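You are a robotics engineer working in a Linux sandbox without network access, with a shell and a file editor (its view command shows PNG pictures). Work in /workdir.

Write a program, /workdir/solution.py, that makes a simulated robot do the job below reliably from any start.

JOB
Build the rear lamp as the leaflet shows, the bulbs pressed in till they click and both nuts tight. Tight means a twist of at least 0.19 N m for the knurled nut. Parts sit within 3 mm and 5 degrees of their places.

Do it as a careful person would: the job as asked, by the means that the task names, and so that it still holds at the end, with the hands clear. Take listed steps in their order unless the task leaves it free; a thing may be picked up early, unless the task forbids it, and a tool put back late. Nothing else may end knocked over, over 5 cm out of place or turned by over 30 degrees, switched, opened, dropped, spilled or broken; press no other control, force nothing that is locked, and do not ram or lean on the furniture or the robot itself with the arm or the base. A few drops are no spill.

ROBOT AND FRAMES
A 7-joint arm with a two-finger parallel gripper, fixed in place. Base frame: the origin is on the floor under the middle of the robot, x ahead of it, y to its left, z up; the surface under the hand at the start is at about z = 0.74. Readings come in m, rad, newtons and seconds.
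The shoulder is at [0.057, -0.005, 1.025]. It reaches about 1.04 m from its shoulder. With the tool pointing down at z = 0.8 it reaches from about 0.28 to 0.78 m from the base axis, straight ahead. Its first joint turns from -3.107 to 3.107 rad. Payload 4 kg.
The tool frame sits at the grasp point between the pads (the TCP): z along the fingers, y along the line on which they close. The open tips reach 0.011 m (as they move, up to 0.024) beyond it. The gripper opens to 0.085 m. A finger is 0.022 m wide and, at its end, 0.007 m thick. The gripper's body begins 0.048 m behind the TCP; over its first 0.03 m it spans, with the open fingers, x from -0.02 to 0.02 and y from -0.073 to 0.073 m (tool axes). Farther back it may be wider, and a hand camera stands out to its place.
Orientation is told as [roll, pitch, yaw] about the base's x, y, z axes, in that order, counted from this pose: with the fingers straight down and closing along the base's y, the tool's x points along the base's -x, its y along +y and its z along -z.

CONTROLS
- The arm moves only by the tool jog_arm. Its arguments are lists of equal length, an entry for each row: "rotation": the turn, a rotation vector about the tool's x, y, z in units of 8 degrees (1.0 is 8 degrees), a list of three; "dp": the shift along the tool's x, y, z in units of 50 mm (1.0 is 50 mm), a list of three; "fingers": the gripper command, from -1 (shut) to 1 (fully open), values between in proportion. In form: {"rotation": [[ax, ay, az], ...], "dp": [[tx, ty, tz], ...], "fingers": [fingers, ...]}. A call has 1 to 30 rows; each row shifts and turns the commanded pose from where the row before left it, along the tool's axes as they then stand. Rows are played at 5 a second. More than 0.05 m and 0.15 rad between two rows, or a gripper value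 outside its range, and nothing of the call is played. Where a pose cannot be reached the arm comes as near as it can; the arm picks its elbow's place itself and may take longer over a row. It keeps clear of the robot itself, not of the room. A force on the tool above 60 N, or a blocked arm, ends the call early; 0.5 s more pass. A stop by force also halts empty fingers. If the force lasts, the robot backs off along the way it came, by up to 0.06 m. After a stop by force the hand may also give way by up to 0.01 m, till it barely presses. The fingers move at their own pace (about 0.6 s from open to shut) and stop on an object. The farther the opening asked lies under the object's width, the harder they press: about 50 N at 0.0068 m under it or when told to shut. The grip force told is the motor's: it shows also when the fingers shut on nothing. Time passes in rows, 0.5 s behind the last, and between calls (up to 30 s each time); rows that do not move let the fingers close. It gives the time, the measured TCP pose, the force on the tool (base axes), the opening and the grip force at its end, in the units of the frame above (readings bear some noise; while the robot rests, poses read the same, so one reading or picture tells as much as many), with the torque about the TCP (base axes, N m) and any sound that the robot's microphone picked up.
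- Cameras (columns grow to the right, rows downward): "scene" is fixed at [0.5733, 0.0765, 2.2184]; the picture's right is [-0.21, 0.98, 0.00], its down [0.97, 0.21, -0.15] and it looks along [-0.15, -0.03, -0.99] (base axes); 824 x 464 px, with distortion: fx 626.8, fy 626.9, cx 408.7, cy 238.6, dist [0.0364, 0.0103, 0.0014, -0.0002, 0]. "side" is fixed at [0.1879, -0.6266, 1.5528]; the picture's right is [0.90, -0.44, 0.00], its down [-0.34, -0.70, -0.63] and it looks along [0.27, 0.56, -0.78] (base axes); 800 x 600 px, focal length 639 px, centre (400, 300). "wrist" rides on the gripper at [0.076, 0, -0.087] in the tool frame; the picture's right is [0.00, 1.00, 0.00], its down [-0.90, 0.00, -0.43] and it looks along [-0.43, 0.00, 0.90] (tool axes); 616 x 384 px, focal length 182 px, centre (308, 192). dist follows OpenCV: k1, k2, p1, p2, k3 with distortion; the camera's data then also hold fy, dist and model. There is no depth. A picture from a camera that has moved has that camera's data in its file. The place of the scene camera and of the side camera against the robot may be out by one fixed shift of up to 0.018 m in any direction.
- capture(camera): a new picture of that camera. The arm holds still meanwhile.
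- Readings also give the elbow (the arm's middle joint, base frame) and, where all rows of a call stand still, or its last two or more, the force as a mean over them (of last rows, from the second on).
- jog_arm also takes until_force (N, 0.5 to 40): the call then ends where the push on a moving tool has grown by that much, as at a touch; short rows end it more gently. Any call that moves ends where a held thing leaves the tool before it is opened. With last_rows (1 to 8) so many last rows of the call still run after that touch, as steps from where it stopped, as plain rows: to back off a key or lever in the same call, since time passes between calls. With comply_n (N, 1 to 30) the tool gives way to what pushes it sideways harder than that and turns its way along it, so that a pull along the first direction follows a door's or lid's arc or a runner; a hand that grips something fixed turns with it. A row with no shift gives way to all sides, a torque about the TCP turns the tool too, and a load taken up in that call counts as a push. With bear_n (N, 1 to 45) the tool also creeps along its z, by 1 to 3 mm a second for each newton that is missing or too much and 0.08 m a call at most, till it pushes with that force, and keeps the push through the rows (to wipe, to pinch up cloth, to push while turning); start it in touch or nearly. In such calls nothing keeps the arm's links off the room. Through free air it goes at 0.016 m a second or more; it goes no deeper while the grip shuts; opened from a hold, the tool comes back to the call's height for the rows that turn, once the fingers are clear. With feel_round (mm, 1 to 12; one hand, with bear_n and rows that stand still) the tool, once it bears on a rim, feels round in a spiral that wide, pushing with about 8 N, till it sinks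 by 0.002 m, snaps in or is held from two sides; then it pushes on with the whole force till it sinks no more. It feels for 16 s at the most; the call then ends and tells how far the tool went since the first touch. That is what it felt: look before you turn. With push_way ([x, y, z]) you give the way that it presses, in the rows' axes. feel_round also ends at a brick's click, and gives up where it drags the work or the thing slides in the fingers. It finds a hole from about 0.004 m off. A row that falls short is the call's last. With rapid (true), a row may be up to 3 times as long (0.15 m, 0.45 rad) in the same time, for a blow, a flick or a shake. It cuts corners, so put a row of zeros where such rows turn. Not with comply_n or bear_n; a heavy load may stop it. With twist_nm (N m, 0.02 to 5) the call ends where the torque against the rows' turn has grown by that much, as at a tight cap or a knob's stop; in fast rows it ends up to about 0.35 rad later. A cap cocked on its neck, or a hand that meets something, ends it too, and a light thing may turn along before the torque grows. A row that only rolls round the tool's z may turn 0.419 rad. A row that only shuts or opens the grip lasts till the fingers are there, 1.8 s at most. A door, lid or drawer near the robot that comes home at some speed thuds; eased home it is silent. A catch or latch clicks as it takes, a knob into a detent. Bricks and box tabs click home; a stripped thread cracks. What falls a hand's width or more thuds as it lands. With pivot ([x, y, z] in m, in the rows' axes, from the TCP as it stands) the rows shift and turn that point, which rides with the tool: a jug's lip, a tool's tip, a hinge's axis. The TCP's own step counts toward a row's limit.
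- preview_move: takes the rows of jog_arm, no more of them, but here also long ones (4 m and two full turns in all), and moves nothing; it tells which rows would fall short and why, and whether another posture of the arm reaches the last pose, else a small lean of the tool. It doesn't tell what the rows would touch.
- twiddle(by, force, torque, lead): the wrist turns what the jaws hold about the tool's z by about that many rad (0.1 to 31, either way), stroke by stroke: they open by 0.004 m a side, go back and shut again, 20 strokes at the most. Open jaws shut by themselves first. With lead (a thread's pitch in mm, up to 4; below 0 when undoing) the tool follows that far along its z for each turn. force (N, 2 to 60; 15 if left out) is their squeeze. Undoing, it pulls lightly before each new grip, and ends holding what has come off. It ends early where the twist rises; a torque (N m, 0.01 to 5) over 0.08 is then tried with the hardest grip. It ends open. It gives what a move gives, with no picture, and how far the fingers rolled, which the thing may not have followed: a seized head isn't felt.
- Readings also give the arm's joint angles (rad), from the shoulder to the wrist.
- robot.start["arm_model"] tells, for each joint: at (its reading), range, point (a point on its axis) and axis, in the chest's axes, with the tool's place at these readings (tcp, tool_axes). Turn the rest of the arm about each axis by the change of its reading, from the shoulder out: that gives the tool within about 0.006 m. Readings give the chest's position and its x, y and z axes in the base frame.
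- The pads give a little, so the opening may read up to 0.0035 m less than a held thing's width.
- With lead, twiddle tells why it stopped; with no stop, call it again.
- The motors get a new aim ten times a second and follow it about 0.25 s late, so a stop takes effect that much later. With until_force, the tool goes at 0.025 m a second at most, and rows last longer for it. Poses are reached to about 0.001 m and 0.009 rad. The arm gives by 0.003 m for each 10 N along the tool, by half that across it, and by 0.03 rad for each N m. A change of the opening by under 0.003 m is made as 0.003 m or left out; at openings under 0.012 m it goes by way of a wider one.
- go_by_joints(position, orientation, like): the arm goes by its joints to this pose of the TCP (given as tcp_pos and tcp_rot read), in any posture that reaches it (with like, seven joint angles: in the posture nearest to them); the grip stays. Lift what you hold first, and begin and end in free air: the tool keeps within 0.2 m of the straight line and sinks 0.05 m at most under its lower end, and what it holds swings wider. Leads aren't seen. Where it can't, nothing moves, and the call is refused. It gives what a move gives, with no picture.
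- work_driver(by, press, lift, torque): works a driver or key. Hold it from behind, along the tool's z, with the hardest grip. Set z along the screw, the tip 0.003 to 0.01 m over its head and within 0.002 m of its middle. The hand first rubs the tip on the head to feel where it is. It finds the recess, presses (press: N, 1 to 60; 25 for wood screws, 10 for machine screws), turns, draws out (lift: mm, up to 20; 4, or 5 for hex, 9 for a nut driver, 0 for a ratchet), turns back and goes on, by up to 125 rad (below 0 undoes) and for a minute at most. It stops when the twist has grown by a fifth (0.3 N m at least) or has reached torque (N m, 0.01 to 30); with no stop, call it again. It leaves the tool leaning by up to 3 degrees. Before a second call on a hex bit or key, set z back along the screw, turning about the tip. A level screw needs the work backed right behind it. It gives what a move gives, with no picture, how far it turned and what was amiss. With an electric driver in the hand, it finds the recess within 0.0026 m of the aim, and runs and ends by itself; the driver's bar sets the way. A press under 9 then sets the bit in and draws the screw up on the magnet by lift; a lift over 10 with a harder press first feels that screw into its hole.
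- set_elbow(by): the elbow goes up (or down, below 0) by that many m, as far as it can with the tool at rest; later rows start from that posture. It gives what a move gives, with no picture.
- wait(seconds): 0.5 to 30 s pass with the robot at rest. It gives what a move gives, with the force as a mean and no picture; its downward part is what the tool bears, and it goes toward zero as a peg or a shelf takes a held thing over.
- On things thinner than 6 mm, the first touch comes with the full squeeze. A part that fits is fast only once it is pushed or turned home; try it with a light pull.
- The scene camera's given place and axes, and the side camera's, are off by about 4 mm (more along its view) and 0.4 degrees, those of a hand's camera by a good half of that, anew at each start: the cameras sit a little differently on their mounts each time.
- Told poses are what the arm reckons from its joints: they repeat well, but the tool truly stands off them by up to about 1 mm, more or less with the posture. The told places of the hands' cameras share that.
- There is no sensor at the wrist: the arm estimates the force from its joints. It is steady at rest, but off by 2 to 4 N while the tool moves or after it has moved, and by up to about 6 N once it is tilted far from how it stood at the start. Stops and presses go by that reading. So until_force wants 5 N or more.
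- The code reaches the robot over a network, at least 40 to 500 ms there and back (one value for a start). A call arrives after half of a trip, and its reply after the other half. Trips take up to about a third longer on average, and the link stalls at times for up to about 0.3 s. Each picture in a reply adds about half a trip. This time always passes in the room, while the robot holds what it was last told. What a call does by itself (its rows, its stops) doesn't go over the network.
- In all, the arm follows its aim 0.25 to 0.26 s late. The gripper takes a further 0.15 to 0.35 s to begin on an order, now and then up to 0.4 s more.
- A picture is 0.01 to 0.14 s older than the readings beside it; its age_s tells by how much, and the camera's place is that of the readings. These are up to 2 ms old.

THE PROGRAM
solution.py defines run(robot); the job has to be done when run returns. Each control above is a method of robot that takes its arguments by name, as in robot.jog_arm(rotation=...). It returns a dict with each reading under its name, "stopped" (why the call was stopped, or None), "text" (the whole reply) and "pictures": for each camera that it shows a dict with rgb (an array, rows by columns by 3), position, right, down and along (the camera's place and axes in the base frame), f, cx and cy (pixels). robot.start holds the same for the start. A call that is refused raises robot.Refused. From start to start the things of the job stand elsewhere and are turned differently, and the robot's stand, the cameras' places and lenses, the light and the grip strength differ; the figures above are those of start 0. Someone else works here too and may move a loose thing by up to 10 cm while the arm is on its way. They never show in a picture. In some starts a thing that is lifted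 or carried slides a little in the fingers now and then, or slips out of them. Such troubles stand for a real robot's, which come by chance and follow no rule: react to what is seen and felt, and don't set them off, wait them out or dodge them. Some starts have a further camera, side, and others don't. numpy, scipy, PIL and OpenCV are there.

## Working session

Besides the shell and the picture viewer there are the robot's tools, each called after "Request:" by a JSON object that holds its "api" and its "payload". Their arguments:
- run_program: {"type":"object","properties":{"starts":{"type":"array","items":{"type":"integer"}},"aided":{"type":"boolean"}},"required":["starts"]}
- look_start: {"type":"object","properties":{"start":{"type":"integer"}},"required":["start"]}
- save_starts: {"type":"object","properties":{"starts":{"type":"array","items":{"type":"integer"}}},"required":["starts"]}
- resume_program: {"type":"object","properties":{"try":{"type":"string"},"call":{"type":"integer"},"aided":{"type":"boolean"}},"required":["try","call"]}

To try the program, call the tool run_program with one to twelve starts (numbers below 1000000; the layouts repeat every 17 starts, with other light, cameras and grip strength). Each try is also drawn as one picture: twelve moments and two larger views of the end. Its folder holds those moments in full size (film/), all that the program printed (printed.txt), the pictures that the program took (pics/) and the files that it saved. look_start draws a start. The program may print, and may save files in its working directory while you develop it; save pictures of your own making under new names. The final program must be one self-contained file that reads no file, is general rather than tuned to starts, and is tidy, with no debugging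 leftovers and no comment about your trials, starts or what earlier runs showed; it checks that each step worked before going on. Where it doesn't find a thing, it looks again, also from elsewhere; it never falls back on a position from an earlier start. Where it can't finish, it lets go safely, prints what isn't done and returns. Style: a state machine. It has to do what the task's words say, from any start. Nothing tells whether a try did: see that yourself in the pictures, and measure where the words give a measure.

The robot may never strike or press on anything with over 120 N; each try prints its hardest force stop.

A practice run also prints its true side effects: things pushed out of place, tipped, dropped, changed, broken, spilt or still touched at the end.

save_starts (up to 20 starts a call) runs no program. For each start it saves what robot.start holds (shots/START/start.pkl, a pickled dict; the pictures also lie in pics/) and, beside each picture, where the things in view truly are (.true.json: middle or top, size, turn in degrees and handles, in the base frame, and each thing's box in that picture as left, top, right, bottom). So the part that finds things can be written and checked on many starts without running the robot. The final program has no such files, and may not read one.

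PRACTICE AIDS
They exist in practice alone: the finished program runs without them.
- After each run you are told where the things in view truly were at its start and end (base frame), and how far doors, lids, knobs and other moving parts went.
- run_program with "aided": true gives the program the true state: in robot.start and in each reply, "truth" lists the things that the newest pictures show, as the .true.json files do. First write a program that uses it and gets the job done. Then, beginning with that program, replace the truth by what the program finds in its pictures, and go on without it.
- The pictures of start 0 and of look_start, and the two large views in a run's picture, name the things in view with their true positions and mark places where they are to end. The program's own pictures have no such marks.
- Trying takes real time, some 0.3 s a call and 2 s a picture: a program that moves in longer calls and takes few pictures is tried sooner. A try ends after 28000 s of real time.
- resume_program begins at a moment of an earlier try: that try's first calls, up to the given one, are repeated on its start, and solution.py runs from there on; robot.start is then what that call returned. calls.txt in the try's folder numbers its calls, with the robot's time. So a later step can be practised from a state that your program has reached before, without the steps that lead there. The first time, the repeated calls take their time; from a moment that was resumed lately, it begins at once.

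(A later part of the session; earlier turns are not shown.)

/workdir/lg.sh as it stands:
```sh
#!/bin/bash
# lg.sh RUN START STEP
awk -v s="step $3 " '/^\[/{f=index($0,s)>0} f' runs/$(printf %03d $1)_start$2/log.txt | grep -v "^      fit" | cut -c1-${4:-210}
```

Request:
{"api": "run_program", "payload": {"starts": [1013,1014,1015,1016,1017,1018,1019,1020,1021,1022,1023,1024], "aided": true}}

```text
start 1013: the program ran to its end; ended at 1546 s after 589 calls; force stops 0; side effects: none; picture: runs/046_start1013/film.png
truly, at the start (base frame, m): lamp gasket middle [0.528, 0.566, 0.756], turned 8.0 degrees; lamp reflector middle [0.53, 0.67, 0.762], turned 0.0 degrees; amber lens middle [0.732, 0.091, 0.756], turned -68.0 degrees; red lens middle [0.5, -0.071, 0.756], turned 21.0 degrees; white lens middle [0.65, 0.168, 0.756], turned -82.0 degrees; lamp bezel middle [0.556, 0.782, 0.757], turned -5.0 degrees; lamp bulb middle [0.475, 0.225, 0.752], turned -166.0 degrees; lamp bulb middle [0.4, 0.057, 0.749], turned -5.0 degrees; lamp bulb middle [0.688, 0.368, 0.749], turned 166.0 degrees; knurled nut middle [0.44, 0.18, 0.748], turned -160.0 degrees; knurled nut middle [0.367, 0.266, 0.748], turned 3.0 degrees
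truly, at the end (base frame, m): lamp gasket middle [0.54, 0.349, 0.774], turned 90.0 degrees; lamp reflector middle [0.54, 0.349, 0.784], turned 90.0 degrees; amber lens middle [0.54, 0.412, 0.802], turned 146.0 degrees; red lens middle [0.54, 0.349, 0.802], turned -169.0 degrees; white lens middle [0.54, 0.288, 0.802], turned 128.0 degrees; lamp bezel middle [0.541, 0.351, 0.792], turned 90.0 degrees; knurled nut middle [0.54, 0.475, 0.803], turned -43.0 degrees; knurled nut middle [0.54, 0.225, 0.803], turned 43.0 degrees
slid@1; the lamp is built@11/589

start 1014: the program ran to its end; ended at 1596 s after 666 calls; force stops 0; side effects: none; picture: runs/046_start1014/film.png
truly, at the start (base frame, m): lamp gasket middle [0.212, 0.527, 0.756], turned 46.0 degrees; lamp reflector middle [0.148, 0.601, 0.762], turned 45.0 degrees; amber lens middle [0.477, 0.442, 0.756], turned 96.0 degrees; red lens middle [0.503, 0.057, 0.756], turned -76.0 degrees; white lens middle [0.255, 0.317, 0.756], turned -56.0 degrees; lamp bezel middle [0.047, 0.663, 0.757], turned 56.0 degrees; lamp bulb middle [0.352, 0.191, 0.749], turned -101.0 degrees; lamp bulb middle [0.551, 0.356, 0.749], turned -29.0 degrees; lamp bulb middle [0.656, 0.291, 0.749], turned -144.0 degrees; knurled nut middle [0.418, 0.172, 0.748], turned 13.0 degrees; knurled nut middle [0.609, 0.042, 0.748], turned 122.0 degrees; leaflet middle [0.637, 0.612, 0.873], turned -64.0 degrees
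truly, at the end (base frame, m): lamp gasket middle [0.382, 0.381, 0.774], turned 135.0 degrees; lamp reflector middle [0.382, 0.381, 0.784], turned 135.0 degrees; amber lens middle [0.338, 0.425, 0.802], turned -127.0 degrees; red lens middle [0.382, 0.381, 0.802], turned 29.0 degrees; white lens middle [0.426, 0.338, 0.802], turned -101.0 degrees; lamp bezel middle [0.383, 0.382, 0.792], turned -45.0 degrees; knurled nut middle [0.293, 0.47, 0.803], turned 29.0 degrees; knurled nut middle [0.47, 0.294, 0.803], turned 96.0 degrees
slid@2; !the bulb is no longer where it was@3/198; slid@3; slid@4; slid@5; slid@7; the lamp is built@11/666

start 1015: the program ran to its end; ended at 1507 s after 661 calls; force stops 0; side effects: none; picture: runs/046_start1015/film.png
truly, at the start (base frame, m): lamp gasket middle [0.438, 0.214, 0.756], turned 2.0 degrees; lamp reflector middle [0.48, 0.32, 0.762], turned 0.0 degrees; amber lens middle [0.425, -0.446, 0.756], turned -46.0 degrees; red lens middle [0.345, -0.337, 0.756], turned 150.0 degrees; white lens middle [0.361, -0.028, 0.756], turned -77.0 degrees; lamp bezel middle [0.461, 0.417, 0.757], turned -3.0 degrees; lamp bulb middle [0.655, -0.245, 0.749], turned -133.0 degrees; lamp bulb middle [0.743, -0.329, 0.749], turned -35.0 degrees; lamp bulb middle [0.367, -0.189, 0.749], turned 43.0 degrees; knurled nut middle [0.393, 0.042, 0.748], turned -77.0 degrees; knurled nut middle [0.688, -0.404, 0.748], turned -162.0 degrees
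truly, at the end (base frame, m): lamp gasket middle [0.49, -0.001, 0.774], turned -90.0 degrees; lamp reflector middle [0.49, -0.001, 0.784], turned -90.0 degrees; amber lens middle [0.49, 0.06, 0.802], turned -136.0 degrees; red lens middle [0.489, -0.001, 0.802], turned -148.0 degrees; white lens middle [0.49, -0.063, 0.802], turned -168.0 degrees; lamp bezel middle [0.49, -0.001, 0.792], turned 90.0 degrees; knurled nut middle [0.49, -0.125, 0.803], turned -138.0 degrees; knurled nut middle [0.49, 0.125, 0.803], turned -73.0 degrees
slid@3; the lamp is built@11/661

start 1016: the program ran to its end; ended at 1944 s after 1031 calls; force stops 0; side effects: none; picture: runs/046_start1016/film.png
truly, at the start (base frame, m): lamp gasket middle [0.539, 0.455, 0.756], turned 1.0 degrees; lamp reflector middle [0.53, 0.57, 0.762], turned 0.0 degrees; amber lens middle [0.636, -0.171, 0.756], turned -81.0 degrees; red lens middle [0.722, -0.053, 0.756], turned -42.0 degrees; white lens middle [0.819, -0.118, 0.756], turned -148.0 degrees; lamp bezel middle [0.509, 0.681, 0.757], turned 4.0 degrees; lamp bulb middle [0.408, -0.013, 0.749], turned -129.0 degrees; lamp bulb middle [0.435, 0.239, 0.749], turned 141.0 degrees; lamp bulb middle [0.423, 0.166, 0.749], turned 8.0 degrees; knurled nut middle [0.416, -0.123, 0.748], turned -158.0 degrees; knurled nut middle [0.435, 0.096, 0.748], turned -172.0 degrees
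truly, at the end (base frame, m): lamp gasket middle [0.54, 0.249, 0.774], turned -90.0 degrees; lamp reflector middle [0.54, 0.249, 0.784], turned 90.0 degrees; amber lens middle [0.54, 0.311, 0.802], turned 79.0 degrees; red lens middle [0.54, 0.249, 0.802], turned 26.0 degrees; white lens middle [0.54, 0.186, 0.802], turned 94.0 degrees; lamp bezel middle [0.541, 0.249, 0.792], turned 90.0 degrees; knurled nut middle [0.54, 0.125, 0.803], turned -156.0 degrees; knurled nut middle [0.54, 0.375, 0.803], turned 103.0 degrees
!the bulb is no longer where it was@2/119; slid@2; !the bulb is not in sight@3/357; !the part left the fingers@4/429; THUD(find); slid@4; !the red lens is not in its place@7/654; !the amber lens is not in its place@7/715; slid@7; slid@8; the lamp is built@11/1031

start 1017: the program ran to its end; ended at 1503 s after 619 calls; force stops 0; side effects: none; picture: runs/046_start1017/film.png
truly, at the start (base frame, m): lamp gasket middle [0.498, 0.214, 0.756], turned -5.0 degrees; lamp reflector middle [0.48, 0.32, 0.762], turned 0.0 degrees; amber lens middle [0.655, -0.263, 0.756], turned 37.0 degrees; red lens middle [0.561, -0.427, 0.756], turned -95.0 degrees; white lens middle [0.622, 0.092, 0.756], turned 4.0 degrees; lamp bezel middle [0.492, 0.438, 0.757], turned 4.0 degrees; lamp bulb middle [0.374, -0.3, 0.749], turned 125.0 degrees; lamp bulb middle [0.329, -0.37, 0.749], turned 73.0 degrees; lamp bulb middle [0.707, -0.397, 0.749], turned 51.0 degrees; knurled nut middle [0.623, -0.075, 0.748], turned -5.0 degrees; knurled nut middle [0.352, -0.462, 0.748], turned -61.0 degrees
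truly, at the end (base frame, m): lamp gasket middle [0.489, -0.001, 0.774], turned 90.0 degrees; lamp reflector middle [0.49, 0.0, 0.784], turned 90.0 degrees; amber lens middle [0.49, 0.061, 0.802], turned -82.0 degrees; red lens middle [0.49, 0.0, 0.802], turned -6.0 degrees; white lens middle [0.49, -0.062, 0.802], turned 34.0 degrees; lamp bezel middle [0.491, -0.001, 0.792], turned 90.0 degrees; knurled nut middle [0.49, -0.125, 0.803], turned -154.0 degrees; knurled nut middle [0.49, 0.125, 0.803], turned 148.0 degrees
slid@2; slid@3; slid@4; !something is in the way at the bezel@8/422; the lamp is built@11/619

start 1018: the program ran to its end; ended at 1464 s after 609 calls; force stops 0; side effects: none; picture: runs/046_start1018/film.png
truly, at the start (base frame, m): lamp gasket middle [0.202, 0.588, 0.756], turned 37.0 degrees; lamp reflector middle [0.148, 0.672, 0.762], turned 45.0 degrees; amber lens middle [0.471, 0.514, 0.756], turned -70.0 degrees; red lens middle [0.379, 0.284, 0.756], turned 131.0 degrees; white lens middle [0.791, 0.167, 0.756], turned 75.0 degrees; lamp bezel middle [0.09, 0.746, 0.757], turned 43.0 degrees; lamp bulb middle [0.59, 0.292, 0.749], turned -101.0 degrees; lamp bulb middle [0.542, 0.488, 0.749], turned 142.0 degrees; lamp bulb middle [0.707, 0.339, 0.749], turned 85.0 degrees; knurled nut middle [0.341, 0.387, 0.748], turned -169.0 degrees; knurled nut middle [0.438, 0.119, 0.748], turned -98.0 degrees; leaflet middle [0.646, 0.648, 0.873], turned -43.0 degrees
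truly, at the end (base frame, m): lamp gasket middle [0.381, 0.453, 0.774], turned 135.0 degrees; lamp reflector middle [0.381, 0.453, 0.784], turned 135.0 degrees; amber lens middle [0.338, 0.497, 0.802], turned -115.0 degrees; red lens middle [0.381, 0.453, 0.802], turned 56.0 degrees; white lens middle [0.425, 0.41, 0.802], turned -149.0 degrees; lamp bezel middle [0.383, 0.453, 0.792], turned 135.0 degrees; knurled nut middle [0.47, 0.364, 0.803], turned -142.0 degrees; knurled nut middle [0.293, 0.541, 0.803], turned -87.0 degrees
slid@1; slid@3; !the bulb is no longer where it was@4/233; the lamp is built@11/609

start 1019: the program ran to its end; ended at 1532 s after 664 calls; force stops 0; side effects: none; picture: runs/046_start1019/film.png
truly, at the start (base frame, m): lamp gasket middle [0.316, 0.581, 0.756], turned 47.0 degrees; lamp reflector middle [0.255, 0.636, 0.762], turned 45.0 degrees; amber lens middle [0.401, 0.302, 0.756], turned 5.0 degrees; red lens middle [0.681, 0.397, 0.756], turned 44.0 degrees; white lens middle [0.621, 0.49, 0.756], turned 131.0 degrees; lamp bezel middle [0.165, 0.697, 0.757], turned 46.0 degrees; lamp bulb middle [0.488, 0.185, 0.749], turned -116.0 degrees; lamp bulb middle [0.767, 0.061, 0.749], turned -102.0 degrees; lamp bulb middle [0.738, 0.241, 0.749], turned -17.0 degrees; knurled nut middle [0.658, 0.104, 0.748], turned -104.0 degrees; knurled nut middle [0.319, 0.348, 0.748], turned 119.0 degrees
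truly, at the end (base frame, m): lamp gasket middle [0.488, 0.416, 0.774], turned -45.0 degrees; lamp reflector middle [0.488, 0.417, 0.784], turned 135.0 degrees; amber lens middle [0.444, 0.461, 0.802], turned -39.0 degrees; red lens middle [0.488, 0.417, 0.802], turned -32.0 degrees; white lens middle [0.532, 0.373, 0.802], turned 56.0 degrees; lamp bezel middle [0.488, 0.418, 0.792], turned -45.0 degrees; knurled nut middle [0.4, 0.506, 0.803], turned 46.0 degrees; knurled nut middle [0.576, 0.329, 0.803], turned -44.0 degrees
!the bulb is no longer where it was@3/198; slid@6; slid@7; SLIP(take); !the part left the fingers@9/496; the lamp is built@11/664

start 1020: the program ran to its end; ended at 1377 s after 628 calls; force stops 0; side effects: none; picture: runs/046_start1020/film.png
truly, at the start (base frame, m): lamp gasket middle [0.5, 0.255, 0.756], turned -2.0 degrees; lamp reflector middle [0.499, 0.361, 0.762], turned 9.0 degrees; amber lens middle [0.347, -0.193, 0.756], turned 124.0 degrees; red lens middle [0.375, -0.397, 0.756], turned 115.0 degrees; white lens middle [0.578, -0.36, 0.756], turned -82.0 degrees; lamp bezel middle [0.503, 0.481, 0.757], turned 1.0 degrees; lamp bulb middle [0.613, 0.122, 0.749], turned -168.0 degrees; lamp bulb middle [0.313, -0.045, 0.749], turned 82.0 degrees; lamp bulb middle [0.412, -0.112, 0.749], turned 144.0 degrees; knurled nut middle [0.616, -0.14, 0.748], turned -62.0 degrees; knurled nut middle [0.594, -0.25, 0.748], turned -117.0 degrees
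truly, at the end (base frame, m): lamp gasket middle [0.489, 0.05, 0.774], turned -90.0 degrees; lamp reflector middle [0.49, 0.05, 0.784], turned 90.0 degrees; amber lens middle [0.49, 0.113, 0.802], turned -86.0 degrees; red lens middle [0.49, 0.05, 0.802], turned 25.0 degrees; white lens middle [0.49, -0.011, 0.802], turned 9.0 degrees; lamp bezel middle [0.49, 0.051, 0.792], turned 90.0 degrees; knurled nut middle [0.49, -0.075, 0.803], turned 135.0 degrees; knurled nut middle [0.49, 0.175, 0.803], turned 63.0 degrees
SLIP(take); !the part left the fingers@2/154; slid@4; slid@8; the lamp is built@11/628

start 1021: the program ran to its end; ended at 1426 s after 604 calls; force stops 0; side effects: none; picture: runs/046_start1021/film.png
truly, at the start (base frame, m): lamp gasket middle [0.283, 0.537, 0.756], turned 45.0 degrees; lamp reflector middle [0.262, 0.614, 0.762], turned -131.0 degrees; amber lens middle [0.572, 0.486, 0.756], turned 129.0 degrees; red lens middle [0.813, 0.231, 0.756], turned 56.0 degrees; white lens middle [0.504, 0.535, 0.756], turned -2.0 degrees; lamp bezel middle [0.133, 0.673, 0.757], turned 43.0 degrees; lamp bulb middle [0.554, 0.177, 0.749], turned 78.0 degrees; lamp bulb middle [0.655, 0.343, 0.749], turned 10.0 degrees; lamp bulb middle [0.838, 0.391, 0.749], turned -71.0 degrees; knurled nut middle [0.637, 0.266, 0.748], turned -32.0 degrees; knurled nut middle [0.41, 0.252, 0.748], turned -33.0 degrees
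truly, at the end (base frame, m): lamp gasket middle [0.454, 0.382, 0.774], turned 135.0 degrees; lamp reflector middle [0.454, 0.382, 0.784], turned -45.0 degrees; amber lens middle [0.41, 0.425, 0.802], turned -97.0 degrees; red lens middle [0.453, 0.382, 0.802], turned 11.0 degrees; white lens middle [0.497, 0.338, 0.802], turned -47.0 degrees; lamp bezel middle [0.454, 0.382, 0.792], turned -45.0 degrees; knurled nut middle [0.364, 0.47, 0.803], turned 160.0 degrees; knurled nut middle [0.541, 0.294, 0.803], turned 60.0 degrees
slid@1; slid@3; slid@7; the lamp is built@11/604

start 1022: the program ran to its end; ended at 1435 s after 626 calls; force stops 0; side effects: none; picture: runs/046_start1022/film.png
truly, at the start (base frame, m): lamp gasket middle [0.311, 0.617, 0.756], turned 47.0 degrees; lamp reflector middle [0.219, 0.672, 0.762], turned 45.0 degrees; amber lens middle [0.755, 0.345, 0.756], turned -59.0 degrees; red lens middle [0.629, 0.49, 0.756], turned -91.0 degrees; white lens middle [0.322, 0.418, 0.756], turned 150.0 degrees; lamp bezel middle [0.144, 0.74, 0.757], turned 36.0 degrees; lamp bulb middle [0.46, 0.209, 0.749], turned 90.0 degrees; lamp bulb middle [0.577, 0.212, 0.749], turned 168.0 degrees; lamp bulb middle [0.435, 0.333, 0.749], turned -132.0 degrees; knurled nut middle [0.561, 0.136, 0.748], turned 143.0 degrees; knurled nut middle [0.635, 0.154, 0.748], turned 165.0 degrees
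truly, at the end (base frame, m): lamp gasket middle [0.453, 0.452, 0.774], turned -45.0 degrees; lamp reflector middle [0.453, 0.452, 0.784], turned 135.0 degrees; amber lens middle [0.408, 0.496, 0.802], turned 77.0 degrees; red lens middle [0.452, 0.452, 0.802], turned 12.0 degrees; white lens middle [0.497, 0.409, 0.802], turned 103.0 degrees; lamp bezel middle [0.453, 0.453, 0.792], turned 135.0 degrees; knurled nut middle [0.364, 0.541, 0.804], turned 128.0 degrees; knurled nut middle [0.541, 0.364, 0.803], turned -137.0 degrees
slid@3; slid@4; the lamp is built@11/626

start 1023: the program ran to its end; ended at 1556 s after 765 calls; force stops 0; side effects: none; picture: runs/046_start1023/film.png
truly, at the start (base frame, m): lamp gasket middle [0.256, 0.565, 0.756], turned 38.0 degrees; lamp reflector middle [0.184, 0.636, 0.762], turned 45.0 degrees; amber lens middle [0.454, 0.555, 0.756], turned -44.0 degrees; red lens middle [0.587, 0.309, 0.756], turned -80.0 degrees; white lens middle [0.689, 0.39, 0.756], turned 139.0 degrees; lamp bezel middle [0.117, 0.685, 0.757], turned 46.0 degrees; lamp bulb middle [0.434, 0.262, 0.749], turned -131.0 degrees; lamp bulb middle [0.491, 0.499, 0.749], turned -130.0 degrees; lamp bulb middle [0.431, 0.171, 0.749], turned 175.0 degrees; knurled nut middle [0.539, 0.152, 0.748], turned 81.0 degrees; knurled nut middle [0.52, 0.203, 0.748], turned -32.0 degrees
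truly, at the end (base frame, m): lamp gasket middle [0.417, 0.418, 0.774], turned 135.0 degrees; lamp reflector middle [0.417, 0.418, 0.784], turned -45.0 degrees; amber lens middle [0.374, 0.462, 0.802], turned -89.0 degrees; red lens middle [0.418, 0.418, 0.802], turned 115.0 degrees; white lens middle [0.461, 0.374, 0.802], turned 64.0 degrees; lamp bezel middle [0.418, 0.418, 0.792], turned -45.0 degrees; knurled nut middle [0.329, 0.506, 0.803], turned -81.0 degrees; knurled nut middle [0.505, 0.329, 0.803], turned -75.0 degrees
slid@4; slid@8; !the nut is not in sight@9/595; the lamp is built@11/765

start 1024: the program ran to its end; ended at 1198 s after 590 calls; force stops 0; side effects: none; picture: runs/046_start1024/film.png
truly, at the start (base frame, m): lamp gasket middle [0.244, 0.484, 0.756], turned 52.0 degrees; lamp reflector middle [0.035, 0.672, 0.748], turned 44.0 degrees; amber lens middle [0.621, -0.021, 0.756], turned -141.0 degrees; red lens middle [0.846, 0.223, 0.756], turned 174.0 degrees; white lens middle [0.384, 0.138, 0.756], turned -79.0 degrees; lamp bezel middle [0.164, 0.552, 0.757], turned 42.0 degrees; lamp bulb middle [0.733, 0.169, 0.749], turned 155.0 degrees; lamp bulb middle [0.605, 0.279, 0.749], turned 147.0 degrees; lamp bulb middle [0.579, 0.451, 0.749], turned 111.0 degrees; knurled nut middle [0.291, 0.326, 0.748], turned 143.0 degrees; knurled nut middle [0.494, -0.027, 0.748], turned -165.0 degrees
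truly, at the end (base frame, m): lamp gasket middle [0.417, 0.348, 0.774], turned -45.0 degrees; lamp reflector middle [0.418, 0.347, 0.784], turned 135.0 degrees; amber lens middle [0.374, 0.391, 0.802], turned -67.0 degrees; red lens middle [0.417, 0.347, 0.802], turned 100.0 degrees; white lens middle [0.462, 0.304, 0.802], turned -124.0 degrees; lamp bezel middle [0.418, 0.347, 0.792], turned -45.0 degrees; knurled nut middle [0.506, 0.258, 0.803], turned -49.0 degrees; knurled nut middle [0.329, 0.435, 0.803], turned -38.0 degrees
the lamp is built@11/590
```

```bash
cd /workdir; ./lg.sh 46 1016 7 190; echo; ./lg.sh 46 1016 4 190 | head -30
```

```text
[find] step 7 call 591 shot 153 t=897 p=[0.54  0.248 0.881] q=[ 0.7  0.7  0.4  1.4 -0.3  1.1  1.3]
    found white lens [ 0.8178 -0.1186  0.7536] tilt 0.00 [([0.819, -0.118, 0.756], 0)] cpu 0.8
[plan] step 7 call 600 shot 157 t=909 p=[ 0.762 -0.196  0.844] q=[-0.   1.   0.6  1.1 -0.8  0.9  0.6]
    grasp 13 cost 0.80 risk 0.00 ease 1.00 pitch 0.40 w 0.046/0.070 rest None plates 0 cpu 0.2
[take] step 7 call 600 shot 157 t=909 p=[ 0.762 -0.196  0.844] q=[-0.   1.   0.6  1.1 -0.8  0.9  0.6]
[bring] step 7 call 611 shot 159 t=927 p=[ 0.812 -0.123  0.803] q=[-0.   1.2  0.8  0.8 -1.2  1.2 -1.9]
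      held [ 1.4  0.  17.4] now [-0.4  0.  -0.9] 0.1  TRUE [-1.4  0.3  1.2] 0
    lined up [-62.5  -0.3  24.1 -88.5  14.7  24.1]
[insert] step 7 call 619 shot 160 t=943 p=[0.541 0.192 0.827] q=[0.8 0.9 0.4 1.4 0.1 1.1 1. ]
      height 24.1 (enough 18.0) low 24.1
      #620 jog_arm t=945 p=[0.5409, 0.192, 0.8246] F=[0.1, -3.1, -0.4] T=[0.19, -0.1, 0.17] w=0.0461/20 stop='touch' heard=None 
      height 21.5 (enough 18.0) low 21.5
[draw_out] step 7 call 620 shot 160 t=945 p=[0.541 0.192 0.825] q=[0.8 0.9 0.4 1.4 0.1 1.1 1. ]
      height 21.5 (enough 18.0) low 21.5
      height 24.0 (enough 18.0) low 24.0
[bring] step 7 call 622 shot 160 t=947 p=[0.54  0.192 0.827] q=[0.8 0.9 0.4 1.4 0.1 1.1 1. ]
      held [ 1.4  0.  17.4] now [-0.4  0.  -0.9] 0.1  TRUE [-2.  -0.2  0.8] 0
    lined up [-63.   -0.5  23.4 -88.8  14.6  23.7]
[insert] step 7 call 631 shot 161 t=958 p=[0.541 0.192 0.826] q=[0.8 0.9 0.4 1.3 0.1 1.2 1. ]
      height 23.4 (enough 18.0) low 23.4
      #632 jog_arm t=960 p=[0.5408, 0.1921, 0.8247] F=[0.8, -2.5, 2.1] T=[0.22, 0.05, -0.03] w=0.0461/21 stop='touch' heard=None 
      height 21.6 (enough 18.0) low 21.6
[draw_out] step 7 call 632 shot 161 t=960 p=[0.541 0.192 0.825] q=[0.8 0.9 0.4 1.3 0.1 1.2 1. ]
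      height 21.6 (enough 18.0) low 21.6
      height 23.1 (enough 18.0) low 23.1
[bring] step 7 call 634 shot 161 t=962 p=[0.54  0.191 0.826] q=[0.8 0.9 0.4 1.3 0.1 1.2 1. ]
      held [ 1.4  0.  17.4] now [-0.  0. -0.] 0.1  TRUE [-1.3  0.2  0.6] 6
    lined up [-61.5  -0.2  24.  -87.5  14.8  24. ]
[insert] step 7 call 640 shot 162 t=969 p=[0.54  0.193 0.828] q=[0.8 0.9 0.3 1.3 0.1 1.1 1. ]
      height 24.0 (enough 18.0) low 24.0
      height 17.0 (enough 18.0) low 17.0
[check] step 7 call 643 shot 162 t=974 p=[0.54  0.194 0.879] q=[0.8 0.8 0.3 1.3 0.1 1.3 1. ]
    seen white lens [1.7 0.3 2.1] 0.016 end_step
    true [[-61.0, 0.4, 30.3, 0]]
[check] step 7 call 645 shot 163 t=975 p=[0.54  0.193 0.879] q=[0.8 0.8 0.3 1.3 0.1 1.3 1. ]
>> trouble: the red lens is not in its place
[recover] step 7 call 654 shot 166 t=986 p=[0.53  0.142 0.879] q=[ 0.6  0.6  0.5  1.6 -0.3  1.   0.5]
[find] step 7 call 655 shot 166 t=988 p=[0.53  0.143 0.929] q=[ 0.6  0.6  0.5  1.5 -0.3  1.1  0.4]
      fallen near [0.5402 0.249  0.7717] -> [0.5289 0.2549 0.8024] [-0.1326  0.0761  0.9882] [([0.529, 0.256, 0.806], 10)] cpu 8.0
    found red lens [0.5289 0.2549 0.8024] tilt 0.15 [([0.529, 0.256, 0.806], 10)] cpu 8.2
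[plan] step 7 call 661 shot 168 t=994 p=[0.531 0.144 0.863] q=[ 0.6  0.7  0.5  1.6 -0.4  0.9  0.5]
    grasp 27 cost 0.00 risk 0.00 ease 1.00 pitch 0.00 w 0.046/0.070 rest [0.422  0.2487 0.7435] plates 0 cpu 0.6
[take] step 7 call 663 shot 170 t=994 p=[0.531 0.144 0.863] q=[ 0.6  0.7  0.5  1.6 -0.4  0.9  0.5]
[lay_down] step 7 call 675 shot 172 t=1020 p=[0.528 0.257 0.852] q=[ 1.   0.9  1.   1.5 -0.8  1.2 -1.5]
      #677 jog_arm t=1025 p=[0.42, 0.2476, 0.7738] F=[1.7, -1.5, 0.8] T=[0.02, -0.02, 0.08] w=0.0461/18 stop='touch' heard=None 
[find] step 7 call 679 shot 172 t=1028 p=[0.42  0.247 0.834] q=[ 1.2  0.7  1.   1.9 -0.8  0.9 -1.4]
    found red lens [0.421  0.247  0.7535] tilt 0.00 [([0.421, 0.248, 0.756], 0)] cpu 0.4
[plan] step 7 call 686 shot 174 t=1038 p=[0.426 0.143 0.864] q=[ 0.7  0.5  0.5  2.  -0.3  0.8  0.6]
    grasp 27 cost 0.00 risk 0.00 ease 0.88 pitch 0.00 w 0.046/0.070 rest None plates 0 cpu 0.4
[take] step 7 call 686 shot 174 t=1038 p=[0.426 0.143 0.864] q=[ 0.7  0.5  0.5  2.  -0.3  0.8  0.6]
[bring] step 7 call 696 shot 176 t=1054 p=[0.421 0.246 0.803] q=[ 1.2  0.8  1.   1.9 -0.9  0.9 -1.4]
      held [-0.1 -0.  18.2] now [-0.1  0.  -0.5] 0.3  TRUE [-0.   0.4 -0.1] 0
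    lined up [ 0.2 -0.6 23.7  0.1 29.4 23.6]
[insert] step 7 call 701 shot 177 t=1066 p=[0.541 0.249 0.829] q=[ 0.6  0.8  0.2  1.5 -0.2  0.9  1.2]
      height 23.7 (enough 18.0) low 23.7
      height 15.5 (enough 18.0) low 15.5
[check] step 7 call 704 shot 177 t=1071 p=[0.54  0.249 0.881] q=[ 0.6  0.7  0.2  1.4 -0.2  1.   1.2]
    seen red lens [-0.8 -0.3  0.7] 0.001 end_step
    true [[0.0, -0.8, 30.3, 0]]
[check] step 7 call 706 shot 178 t=1072 p=[0.54  0.249 0.881] q=[ 0.6  0.7  0.2  1.4 -0.2  1.1  1.2]
>> trouble: the amber lens is not in its place
[recover] step 7 call 715 shot 181 t=1082 p=[0.54  0.204 0.879] q=[ 0.7  0.7  0.5  1.5 -0.3  1.   0.5]
[find] step 7 call 716 shot 181 t=1083 p=[0.54  0.204 0.93 ] q=[ 0.7  0.6  0.5  1.4 -0.3  1.2  0.4]
      fallen near [0.5401 0.311  0.7717] -> None None [([0.403, 0.387, 0.756], 180)] cpu 0.9
      fallen near [0.4042 0.383  0.765 ] -> [0.4029 0.3855 0.7582] [ 0.0023  0.0031 -1.    ] [([0.403, 0.387, 0.756], 180)] cpu 3.6
    found amber lens [0.4029 0.3855 0.7582] tilt 3.14 [([0.403, 0.387, 0.756], 180)] cpu 5.5
[plan] step 7 call 730 shot 187 t=1098 p=[0.433 0.281 0.863] q=[ 0.9  0.6  0.4  1.7 -0.3  0.9  0.4]
    grasp 40 cost 0.80 risk 0.00 ease 1.00 pitch 0.40 w 0.046/0.070 rest [0.6608 0.0228 0.7665] plates 0 cpu 1.7
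[take] step 7 call 732 shot 189 t=1098 p=[0.433 0.281 0.863] q=[ 0.9  0.6  0.4  1.7 -0.3  0.9  0.4]
[lay_down] step 7 call 744 shot 191 t=1122 p=[0.405 0.381 0.802] q=[ 0.9  0.8  0.5  1.7 -1.   1.  -0.9]
      #746 jog_arm t=1130 p=[0.6614, 0.025, 0.7724] F=[0.0, -1.1, 1.6] T=[0.24, 0.16, -0.09] w=0.0518/42 stop='touch' heard=None 
[find] step 7 call 748 shot 191 t=1132 p=[0.662 0.025 0.832] q=[ 0.8  1.5  1.2  0.8 -0.1  1.5 -1.8]
      fallen near [0.6608 0.0228 0.7665] -> [0.6632 0.0092 0.7653] [ 0.0049 -0.995  -0.0999] [([0.663, 0.008, 0.765], 97)] cpu 5.4
    found amber lens [0.6632 0.0092 0.7653] tilt 1.67 [([0.663, 0.008, 0.765], 97)] cpu 5.8
[plan] step 7 call 755 shot 193 t=1144 p=[ 0.61  -0.07   0.863] q=[ 0.1  0.8  0.4  1.4 -0.3  1.1  0.4]
    grasp 15 cost 1.20 risk 0.00 ease 1.00 pitch 0.60 w 0.046/0.070 rest [0.6606 0.0993 0.74  ] plates 0 cpu 0.4
[take] step 7 call 757 shot 195 t=1144 p=[ 0.61  -0.07   0.863] q=[ 0.1  0.8  0.4  1.4 -0.3  1.1  0.4]
[lay_down] step 7 call 769 shot 197 t=1168 p=[ 0.663 -0.004  0.806] q=[-0.1  1.1  0.4  1.1 -0.9  1.4 -0.9]
      #771 jog_arm t=1178 p=[0.6541, 0.088, 0.7684] F=[-0.9, -1.6, -1.6] T=[-0.09, -0.24, 0.02] w=0.0454/16 stop='touch' heard=None 
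[find] step 7 call 773 shot 197 t=1180 p=[0.653 0.088 0.828] q=[-0.6  1.  -0.4  1.7 -1.3  0.7  2.6]
    found amber lens [0.6596 0.0981 0.7536] tilt 0.00 [([0.659, 0.099, 0.756], 0)] cpu 0.3
[plan] step 7 call 780 shot 199 t=1190 p=[0.62  0.002 0.864] q=[ 0.3  0.8  0.5  1.4 -0.4  1.1  0.5]
    grasp 18 cost 0.00 risk 0.00 ease 1.00 pitch 0.00 w 0.046/0.070 rest None plates 0 cpu 0.3
[take] step 7 call 780 shot 199 t=1190 p=[0.62  0.002 0.864] q=[ 0.3  0.8  0.5  1.4 -0.4  1.1  0.5]
[bring] step 7 call 793 shot 201 t=1209 p=[0.66  0.1   0.804] q=[ 0.6  1.1  1.   1.2 -0.9  1.3 -1.7]
      held [-0.2  0.  17.4] now [ 0.1 -0.2  0.9] 0.3 SLID TRUE [1.5 0.5 0.4] 0
    lined up [62.3 -0.1 23.6 47.3 25.9 23.7]
[insert] step 7 call 799 shot 202 t=1222 p=[0.54  0.311 0.829] q=[ 0.7  0.8  0.2  1.3 -0.2  1.   1.1]
      height 23.6 (enough 18.0) low 23.6
      height 15.9 (enough 18.0) low 15.9
[check] step 7 call 802 shot 202 t=1227 p=[0.54  0.311 0.882] q=[ 0.7  0.8  0.2  1.3 -0.1  1.1  1.1]
    seen amber lens [ 0.8 -0.4  3.8] 0.002 end_step
    true [[62.0, 0.1, 30.3, 0]]

[find] step 4 call 406 shot 113 t=625 p=[0.54  0.247 0.876] q=[ 0.9  0.8  0.7  1.4 -0.5  1.1  0.4]
      fallen near [0.4412 0.249  0.749 ] -> [0.4372 0.2385 0.7546] [-0.0493 -0.8369  0.5451] [([0.54, 0.312, 0.791], 0), ([0.435, 0.239, 0.749], 85), ([0.54, 0.25, 0.791], 0)] cpu 2.6
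    found bulb [0.4372 0.2385 0.7546] tilt 0.99 [([0.54, 0.312, 0.791], 0), ([0.435, 0.239, 0.749], 85), ([0.54, 0.25, 0.791], 0)] cpu 3.8
[plan] step 4 call 415 shot 117 t=634 p=[0.443 0.142 0.863] q=[ 0.8  0.5  0.7  1.9 -0.5  0.8  0.7]
    grasp 0 cost 0.00 risk 0.00 ease 0.40 pitch 0.30 w 0.018/0.038 rest None plates 0 cpu 0.1
[take] step 4 call 415 shot 117 t=634 p=[0.443 0.142 0.863] q=[ 0.8  0.5  0.7  1.9 -0.5  0.8  0.7]
      slip on path [([-22, 105, 9], 1.41), ([-22, 105, 13], 1.41), ([-22, 105, 17], 1.41), ([-22, 105, 22], 1.41), ([-22, 105, 26], 1.41), ([-22, 105, 30], 1.41), ([-22, 105, 35], 1.41)] row
>> trouble: the part left the fingers
[recover] step 4 call 429 shot 119 t=656 p=[0.434 0.226 0.806] q=[ 0.5  0.6  0.1  2.1 -0.8  0.5  1.8]
[find] step 4 call 430 shot 119 t=657 p=[0.435 0.226 0.856] q=[ 0.5  0.5  0.3  2.  -0.7  0.6  1.6]
      #431 jog_arm t=658 p=[0.435, 0.2266, 0.8561] F=[0.8, -0.1, -2.6] T=[-0.03, -0.07, -0.14] w=0.0788/0 stop='' heard='thud' 
    found bulb [0.3942 0.2387 0.7485] tilt 1.49 [([0.54, 0.312, 0.791], 0), ([0.393, 0.24, 0.749], 85), ([0.54, 0.25, 0.791], 0)] cpu 0.4
[plan] step 4 call 437 shot 121 t=666 p=[0.433 0.12  0.863] q=[ 0.8  0.5  0.7  2.  -0.4  0.8  0.7]
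    grasp 10 cost 0.40 risk 0.00 ease 1.00 pitch 0.40 w 0.018/0.032 rest [0.4103 0.3247 0.7471] plates 0 cpu 0.3
[take] step 4 call 439 shot 123 t=666 p=[0.433 0.12  0.863] q=[ 0.8  0.5  0.7  2.  -0.4  0.8  0.7]
[lay_down] step 4 call 450 shot 125 t=682 p=[0.394 0.24  0.798] q=[ 1.   0.9  0.6  1.6 -0.3  1.2  0.6]
      #452 jog_arm t=688 p=[0.4186, 0.3094, 0.7675] F=[0.3, -0.9, 0.3] T=[0.04, -0.04, -0.05] w=0.0184/17 stop='touch' heard=None 
[find] step 4 call 454 shot 125 t=690 p=[0.418 0.31  0.828] q=[1.2 0.8 0.4 1.6 0.1 1.  1.2]
      fallen near [0.4103 0.3247 0.7471] -> [0.418  0.3092 0.7468] [ 0.5973 -0.8012 -0.0367] [([0.54, 0.312, 0.791], 0), ([0.418, 0.309, 0.749], 85), ([0.54, 0.25, 0.791], 0)] cpu 2.6
    found bulb [0.418  0.3092 0.7468] tilt 1.61 [([0.54, 0.312, 0.791], 0), ([0.418, 0.309, 0.749], 85), ([0.54, 0.25, 0.791], 0)] cpu 3.0
[plan] step 4 call 461 shot 127 t=700 p=[0.431 0.221 0.864] q=[ 1.   0.6  0.6  1.8 -0.4  0.9  0.6]
    grasp 2 cost 0.00 risk 0.00 ease 1.00 pitch 0.00 w 0.018/0.032 rest [0.4091 0.2038 0.7502] plates 0 cpu 0.4
[take] step 4 call 463 shot 129 t=700 p=[0.431 0.221 0.864] q=[ 1.   0.6  0.6  1.8 -0.4  0.9  0.6]
[lay_down] step 4 call 474 shot 131 t=720 p=[0.422 0.304 0.794] q=[ 0.8  0.7  0.2  1.7 -0.2  0.7  1.6]
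      #476 jog_arm t=725 p=[0.4234, 0.1841, 0.7643] F=[2.2, -2.5, 1.2] T=[0.34, 0.06, -0.03] w=0.0180/21 stop='touch' heard=None 
[find] step 4 call 478 shot 131 t=728 p=[0.423 0.185 0.824] q=[ 0.6  0.5  0.1  2.  -0.1  0.7  1.8]
    found bulb [0.4199 0.1899 0.7487] tilt 1.49 [([0.54, 0.312, 0.791], 0), ([0.419, 0.19, 0.749], 85), ([0.54, 0.25, 0.791], 0)] cpu 0.4
[plan] step 4 call 485 shot 133 t=737 p=[0.316 0.254 0.863] q=[ 1.3  0.4  0.7  2.1 -0.4  0.8  0.2]
    grasp 0 cost 0.00 risk 0.38 ease 0.58 pitch 0.79 w 0.018/0.038 rest None plates 0 cpu 0.1
[take] step 4 call 485 shot 133 t=737 p=[0.316 0.254 0.863] q=[ 1.3  0.4  0.7  2.1 -0.4  0.8  0.2]
```

```bash
cd /workdir; ./lg.sh 46 1016 3 190 | head -40; echo; ./lg.sh 46 1023 9 190 | head -50
```

```text
[find] step 3 call 222 shot 57 t=349 p=[0.541 0.311 0.875] q=[ 0.9  0.8  0.6  1.3 -0.5  1.2  0.4]
      fallen near [0.4092 0.6486 0.7717] -> None None [([0.54, 0.312, 0.791], 0), ([0.435, 0.239, 0.749], 85), ([0.423, 0.166, 0.749], 85)] cpu 2.6
      fallen near [0.4097 0.4486 0.7717] -> None None [([0.54, 0.312, 0.791], 0), ([0.435, 0.239, 0.749], 85), ([0.423, 0.166, 0.749], 85)] cpu 2.7
      fallen near [ 0.4112 -0.1514  0.7717] -> None None [([0.54, 0.312, 0.791], 0), ([0.435, 0.239, 0.749], 85), ([0.423, 0.166, 0.749], 85)] cpu 2.5
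      fallen near [ 0.4117 -0.3514  0.7717] -> None None [([0.54, 0.312, 0.791], 0), ([0.435, 0.239, 0.749], 85), ([0.423, 0.166, 0.749], 85)] cpu 0.7
      fallen near [ 0.6617 -0.3507  0.7717] -> None None [([0.54, 0.312, 0.791], 0), ([0.435, 0.239, 0.749], 85), ([0.423, 0.166, 0.749], 85)] cpu 2.5
      fallen near [ 0.6612 -0.1507  0.7717] -> None None [([0.54, 0.312, 0.791], 0), ([0.435, 0.239, 0.749], 85), ([0.423, 0.166, 0.749], 85)] cpu 2.5
      fallen near [0.6607 0.0493 0.7717] -> None None [([0.54, 0.312, 0.791], 0), ([0.435, 0.239, 0.749], 85), ([0.423, 0.166, 0.749], 85)] cpu 2.6
      fallen near [0.6602 0.2493 0.7717] -> None None [([0.54, 0.312, 0.791], 0), ([0.435, 0.239, 0.749], 85), ([0.423, 0.166, 0.749], 85)] cpu 2.5
      fallen near [0.6597 0.4493 0.7717] -> None None [([0.54, 0.312, 0.791], 0), ([0.435, 0.239, 0.749], 85), ([0.423, 0.166, 0.749], 85)] cpu 2.5
      fallen near [0.6592 0.6493 0.7717] -> None None [([0.54, 0.312, 0.791], 0), ([0.435, 0.239, 0.749], 85), ([0.423, 0.166, 0.749], 85)] cpu 2.4
      fallen near [0.539  0.749  0.7717] -> None None [([0.54, 0.312, 0.791], 0), ([0.435, 0.239, 0.749], 85), ([0.423, 0.166, 0.749], 85)] cpu 0.3
      fallen near [0.5395 0.549  0.7717] -> None None [([0.54, 0.312, 0.791], 0), ([0.435, 0.239, 0.749], 85), ([0.423, 0.166, 0.749], 85)] cpu 2.5
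      fallen near [0.54   0.349  0.7717] -> None None [([0.54, 0.312, 0.791], 0), ([0.435, 0.239, 0.749], 85), ([0.423, 0.166, 0.749], 85)] cpu 2.6
      fallen near [0.5405 0.149  0.7717] -> [0.425  0.1662 0.7512] [-0.229   0.9059  0.3563] [([0.54, 0.312, 0.791], 0), ([0.435, 0.239, 0.749], 85), ([0.423, 0.166, 0.749], 85)] cpu 2.6
      fallen near [ 0.541  -0.051   0.7717] -> None None [([0.54, 0.312, 0.791], 0), ([0.435, 0.239, 0.749], 85), ([0.423, 0.166, 0.749], 85)] cpu 2.5
      fallen near [ 0.5414 -0.251   0.7717] -> None None [([0.54, 0.312, 0.791], 0), ([0.435, 0.239, 0.749], 85), ([0.423, 0.166, 0.749], 85)] cpu 2.5
>> trouble: the bulb is not in sight
[recover] step 3 call 357 shot 105 t=548 p=[ 0.449 -0.305  0.863] q=[-0.1  0.8  1.   1.6 -0.7  1.1  0.8]
[find] step 3 call 358 shot 105 t=552 p=[ 0.449 -0.305  0.914] q=[-0.1  0.7  1.   1.6 -0.7  1.2  0.7]
    found bulb [0.4232 0.164  0.7486] tilt 1.49 [([0.54, 0.312, 0.791], 0), ([0.435, 0.239, 0.749], 85), ([0.423, 0.166, 0.749], 85)] cpu 1.1
[plan] step 3 call 366 shot 109 t=562 p=[0.443 0.143 0.863] q=[ 0.9  0.6  0.8  1.9 -0.5  0.9  0.8]
    grasp 0 cost 0.00 risk 0.19 ease 0.41 pitch 0.79 w 0.018/0.038 rest None plates 0 cpu 0.1
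[take] step 3 call 366 shot 109 t=562 p=[0.443 0.143 0.863] q=[ 0.9  0.6  0.8  1.9 -0.5  0.9  0.8]
[bring] step 3 call 377 shot 111 t=580 p=[0.412 0.184 0.798] q=[ 1.8  1.4  1.4  1.9 -0.7  1.  -1.2]
      held [ 0.4  0.  28.2] now [0.1 0.  0.2] 0.2  TRUE [ 0.3  0.1 -0.1] 2
      held [ 0.4  0.  28.2] now [ 0.1 -0.1  0.1] 0.1  TRUE [0.2 0.7 0.6] 2
    lined up [  0.8   0.5  16.8 -22.1 -18.9  16.9]
[insert] step 3 call 389 shot 113 t=598 p=[0.528 0.263 0.83 ] q=[1.2 0.9 0.6 1.5 0.3 0.9 1.3]
      height 16.8 (enough 8.0) low 16.8
      height 5.2 (enough 8.0) low 5.2
      height 5.2 (enough 8.0) low 5.2
[press] step 3 call 393 shot 113 t=604 p=[0.528 0.262 0.878] q=[1.2 0.9 0.7 1.5 0.3 0.9 1.3]
      #395 jog_arm t=613 p=[0.5407, 0.2481, 0.8357] F=[0.7, -0.2, -0.2] T=[-0.07, -0.18, -0.05] w=0.0000/33 stop='touch' heard=None 
      #404 jog_arm t=622 p=[0.5404, 0.2479, 0.8342] F=[-0.4, -2.7, 25.1] T=[0.27, 0.05, -0.07] w=0.0000/32 stop='' heard='snap' 

[find] step 9 call 462 shot 107 t=681 p=[0.399 0.438 0.865] q=[ 0.4  0.9 -0.9  1.4  0.7  1.2  1. ]
      fallen near [0.0431 0.6093 0.7721] -> None None [([0.539, 0.152, 0.748], 0), ([0.52, 0.203, 0.748], 0)] cpu 3.1
      fallen near [0.1846 0.468  0.7721] -> None None [([0.539, 0.152, 0.748], 0), ([0.52, 0.203, 0.748], 0)] cpu 5.6
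      fallen near [0.3261 0.3267 0.7721] -> None None [([0.539, 0.152, 0.748], 0), ([0.52, 0.203, 0.748], 0)] cpu 5.4
      fallen near [ 0.7507 -0.0972  0.7721] -> None None [([0.539, 0.152, 0.748], 0), ([0.52, 0.203, 0.748], 0)] cpu 3.4
      fallen near [0.9274 0.0797 0.7721] -> None None [([0.539, 0.152, 0.748], 0), ([0.52, 0.203, 0.748], 0)] cpu 3.2
      fallen near [0.7858 0.221  0.7721] -> None None [([0.539, 0.152, 0.748], 0), ([0.52, 0.203, 0.748], 0)] cpu 0.6
      fallen near [0.6443 0.3623 0.7721] -> None None [([0.539, 0.152, 0.748], 0), ([0.52, 0.203, 0.748], 0)] cpu 5.5
      fallen near [0.5028 0.5036 0.7721] -> None None [([0.539, 0.152, 0.748], 0), ([0.52, 0.203, 0.748], 0)] cpu 5.4
      fallen near [0.3613 0.6449 0.7721] -> None None [([0.539, 0.152, 0.748], 0), ([0.52, 0.203, 0.748], 0)] cpu 5.7
      fallen near [0.2197 0.7863 0.7721] -> None None [([0.539, 0.152, 0.748], 0), ([0.52, 0.203, 0.748], 0)] cpu 2.5
      fallen near [0.0642 0.772  0.7721] -> None None [([0.539, 0.152, 0.748], 0), ([0.52, 0.203, 0.748], 0)] cpu 0.6
      fallen near [0.2057 0.6307 0.7721] -> None None [([0.539, 0.152, 0.748], 0), ([0.52, 0.203, 0.748], 0)] cpu 5.8
      fallen near [0.3472 0.4894 0.7721] -> None None [([0.539, 0.152, 0.748], 0), ([0.52, 0.203, 0.748], 0)] cpu 5.1
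      fallen near [0.4888 0.3481 0.7721] -> None None [([0.539, 0.152, 0.748], 0), ([0.52, 0.203, 0.748], 0)] cpu 4.3
      fallen near [0.7718 0.0654 0.7721] -> None None [([0.539, 0.152, 0.748], 0), ([0.52, 0.203, 0.748], 0)] cpu 0.7
>> trouble: the nut is not in sight
[recover] step 9 call 595 shot 155 t=898 p=[ 0.738 -0.028  0.844] q=[-0.3  0.9 -0.4  1.3  0.5  0.7 -0.2]
[find] step 9 call 596 shot 155 t=900 p=[ 0.738 -0.028  0.893] q=[-0.3  0.8 -0.5  1.3  0.5  0.8 -0.1]
    found nut [0.5398 0.1527 0.7476] tilt 0.00 [([0.539, 0.152, 0.748], 0), ([0.52, 0.203, 0.748], 0)] cpu 1.4
[plan] step 9 call 604 shot 159 t=908 p=[0.522 0.053 0.864] q=[-0.2  0.6 -0.6  1.7  0.4  0.9 -0.2]
    grasp 18 cost 0.00 risk 0.00 ease 1.00 pitch 0.00 w 0.026/0.044 rest None plates 0 cpu 0.5
[take] step 9 call 604 shot 159 t=908 p=[0.522 0.053 0.864] q=[-0.2  0.6 -0.6  1.7  0.4  0.9 -0.2]
[bring] step 9 call 617 shot 161 t=928 p=[0.54  0.154 0.8  ] q=[ 0.4  0.7  0.1  1.6 -0.1  0.8 -2.3]
      held [ 0.3 -0.  22. ] now [ 0.1 -0.   0.8] 0.2  TRUE [-0.8  0.1 -0.4] 0
    lined up [125.5  -0.5  39.  140.6  25.5  39. ]
[insert] step 9 call 624 shot 162 t=940 p=[0.33  0.507 0.842] q=[ 0.7  0.9 -0.7  1.3  0.6  1.1 -0.2]
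      height 39.0 (enough 32.0) low 39.0
      #625 jog_arm t=942 p=[0.3297, 0.5074, 0.8381] F=[0.9, -0.1, 2.9] T=[0.01, 0.2, -0.04] w=0.0256/21 stop='touch' heard=None 
      height 35.0 (enough 32.0) low 35.0
[draw_out] step 9 call 625 shot 162 t=942 p=[0.33  0.507 0.838] q=[ 0.7  0.9 -0.7  1.3  0.6  1.1 -0.2]
      height 35.0 (enough 32.0) low 35.0
      height 39.0 (enough 32.0) low 39.0
[bring] step 9 call 627 shot 162 t=944 p=[0.33  0.507 0.842] q=[ 0.7  0.9 -0.7  1.3  0.6  1.1 -0.2]
      held [ 0.3 -0.  22. ] now [ 0.1 -0.   0.8] 0.2  TRUE [-0.3  0.   0.5] 0
    lined up [124.8   0.8  39.3 139.9  26.7  39.3]
[insert] step 9 call 636 shot 163 t=953 p=[0.329 0.506 0.842] q=[ 0.7  0.9 -0.7  1.3  0.6  1.1 -0.2]
      height 39.3 (enough 32.0) low 39.3
      #638 jog_arm t=958 p=[0.3288, 0.5052, 0.8312] F=[-1.5, 0.2, 1.5] T=[0.04, -0.19, 0.07] w=0.0256/22 stop='touch' heard=None 
      height 28.1 (enough 32.0) low 28.1
[gauge] step 9 call 640 shot 163 t=960 p=[0.33  0.506 0.892] q=[ 0.7  0.9 -0.7  1.2  0.5  1.2 -0.1]
      #642 jog_arm t=965 p=[0.3298, 0.5079, 0.8417] F=[-0.2, -0.1, 1.7] T=[0.08, 0.03, 0.08] w=0.0000/35 stop='touch' heard=None 
    gauge 5.4 true [([-0.3, 1.1, 5.4], 0), ([-349.6, 80.6, -55.6], 0)]
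[run_down] step 9 call 645 shot 164 t=967 p=[0.33  0.508 0.871] q=[ 0.8  0.9 -0.6  1.2  0.5  1.2 -0.3]
      #648 twiddle t=1034 p=[0.3287, 0.5057, 0.8276] F=[0.6, 0.1, 3.3] T=[0.02, 0.19, 0.0] w=0.0389/0 stop='' heard=None 15.882
      #649 twiddle t=1105 p=[0.3294, 0.5062, 0.8259] F=[-0.3, 0.6, 0.5] T=[-0.09, -0.06, 0.0] w=0.0389/0 stop='' heard=None 13.614
[gauge] step 9 call 651 shot 164 t=1107 p=[0.329 0.506 0.886] q=[ 1.1  0.8  0.1  1.3 -0.1  1.1 -1.2]
      #653 jog_arm t=1115 p=[0.3299, 0.5064, 0.8372] F=[0.6, -0.7, 0.8] T=[0.1, 0.01, 0.07] w=0.0000/32 stop='touch' heard=None 
    gauge 0.9 true [([-0.3, 1.1, 1.4], 0), ([-349.6, 80.6, -55.6], 0)]
```

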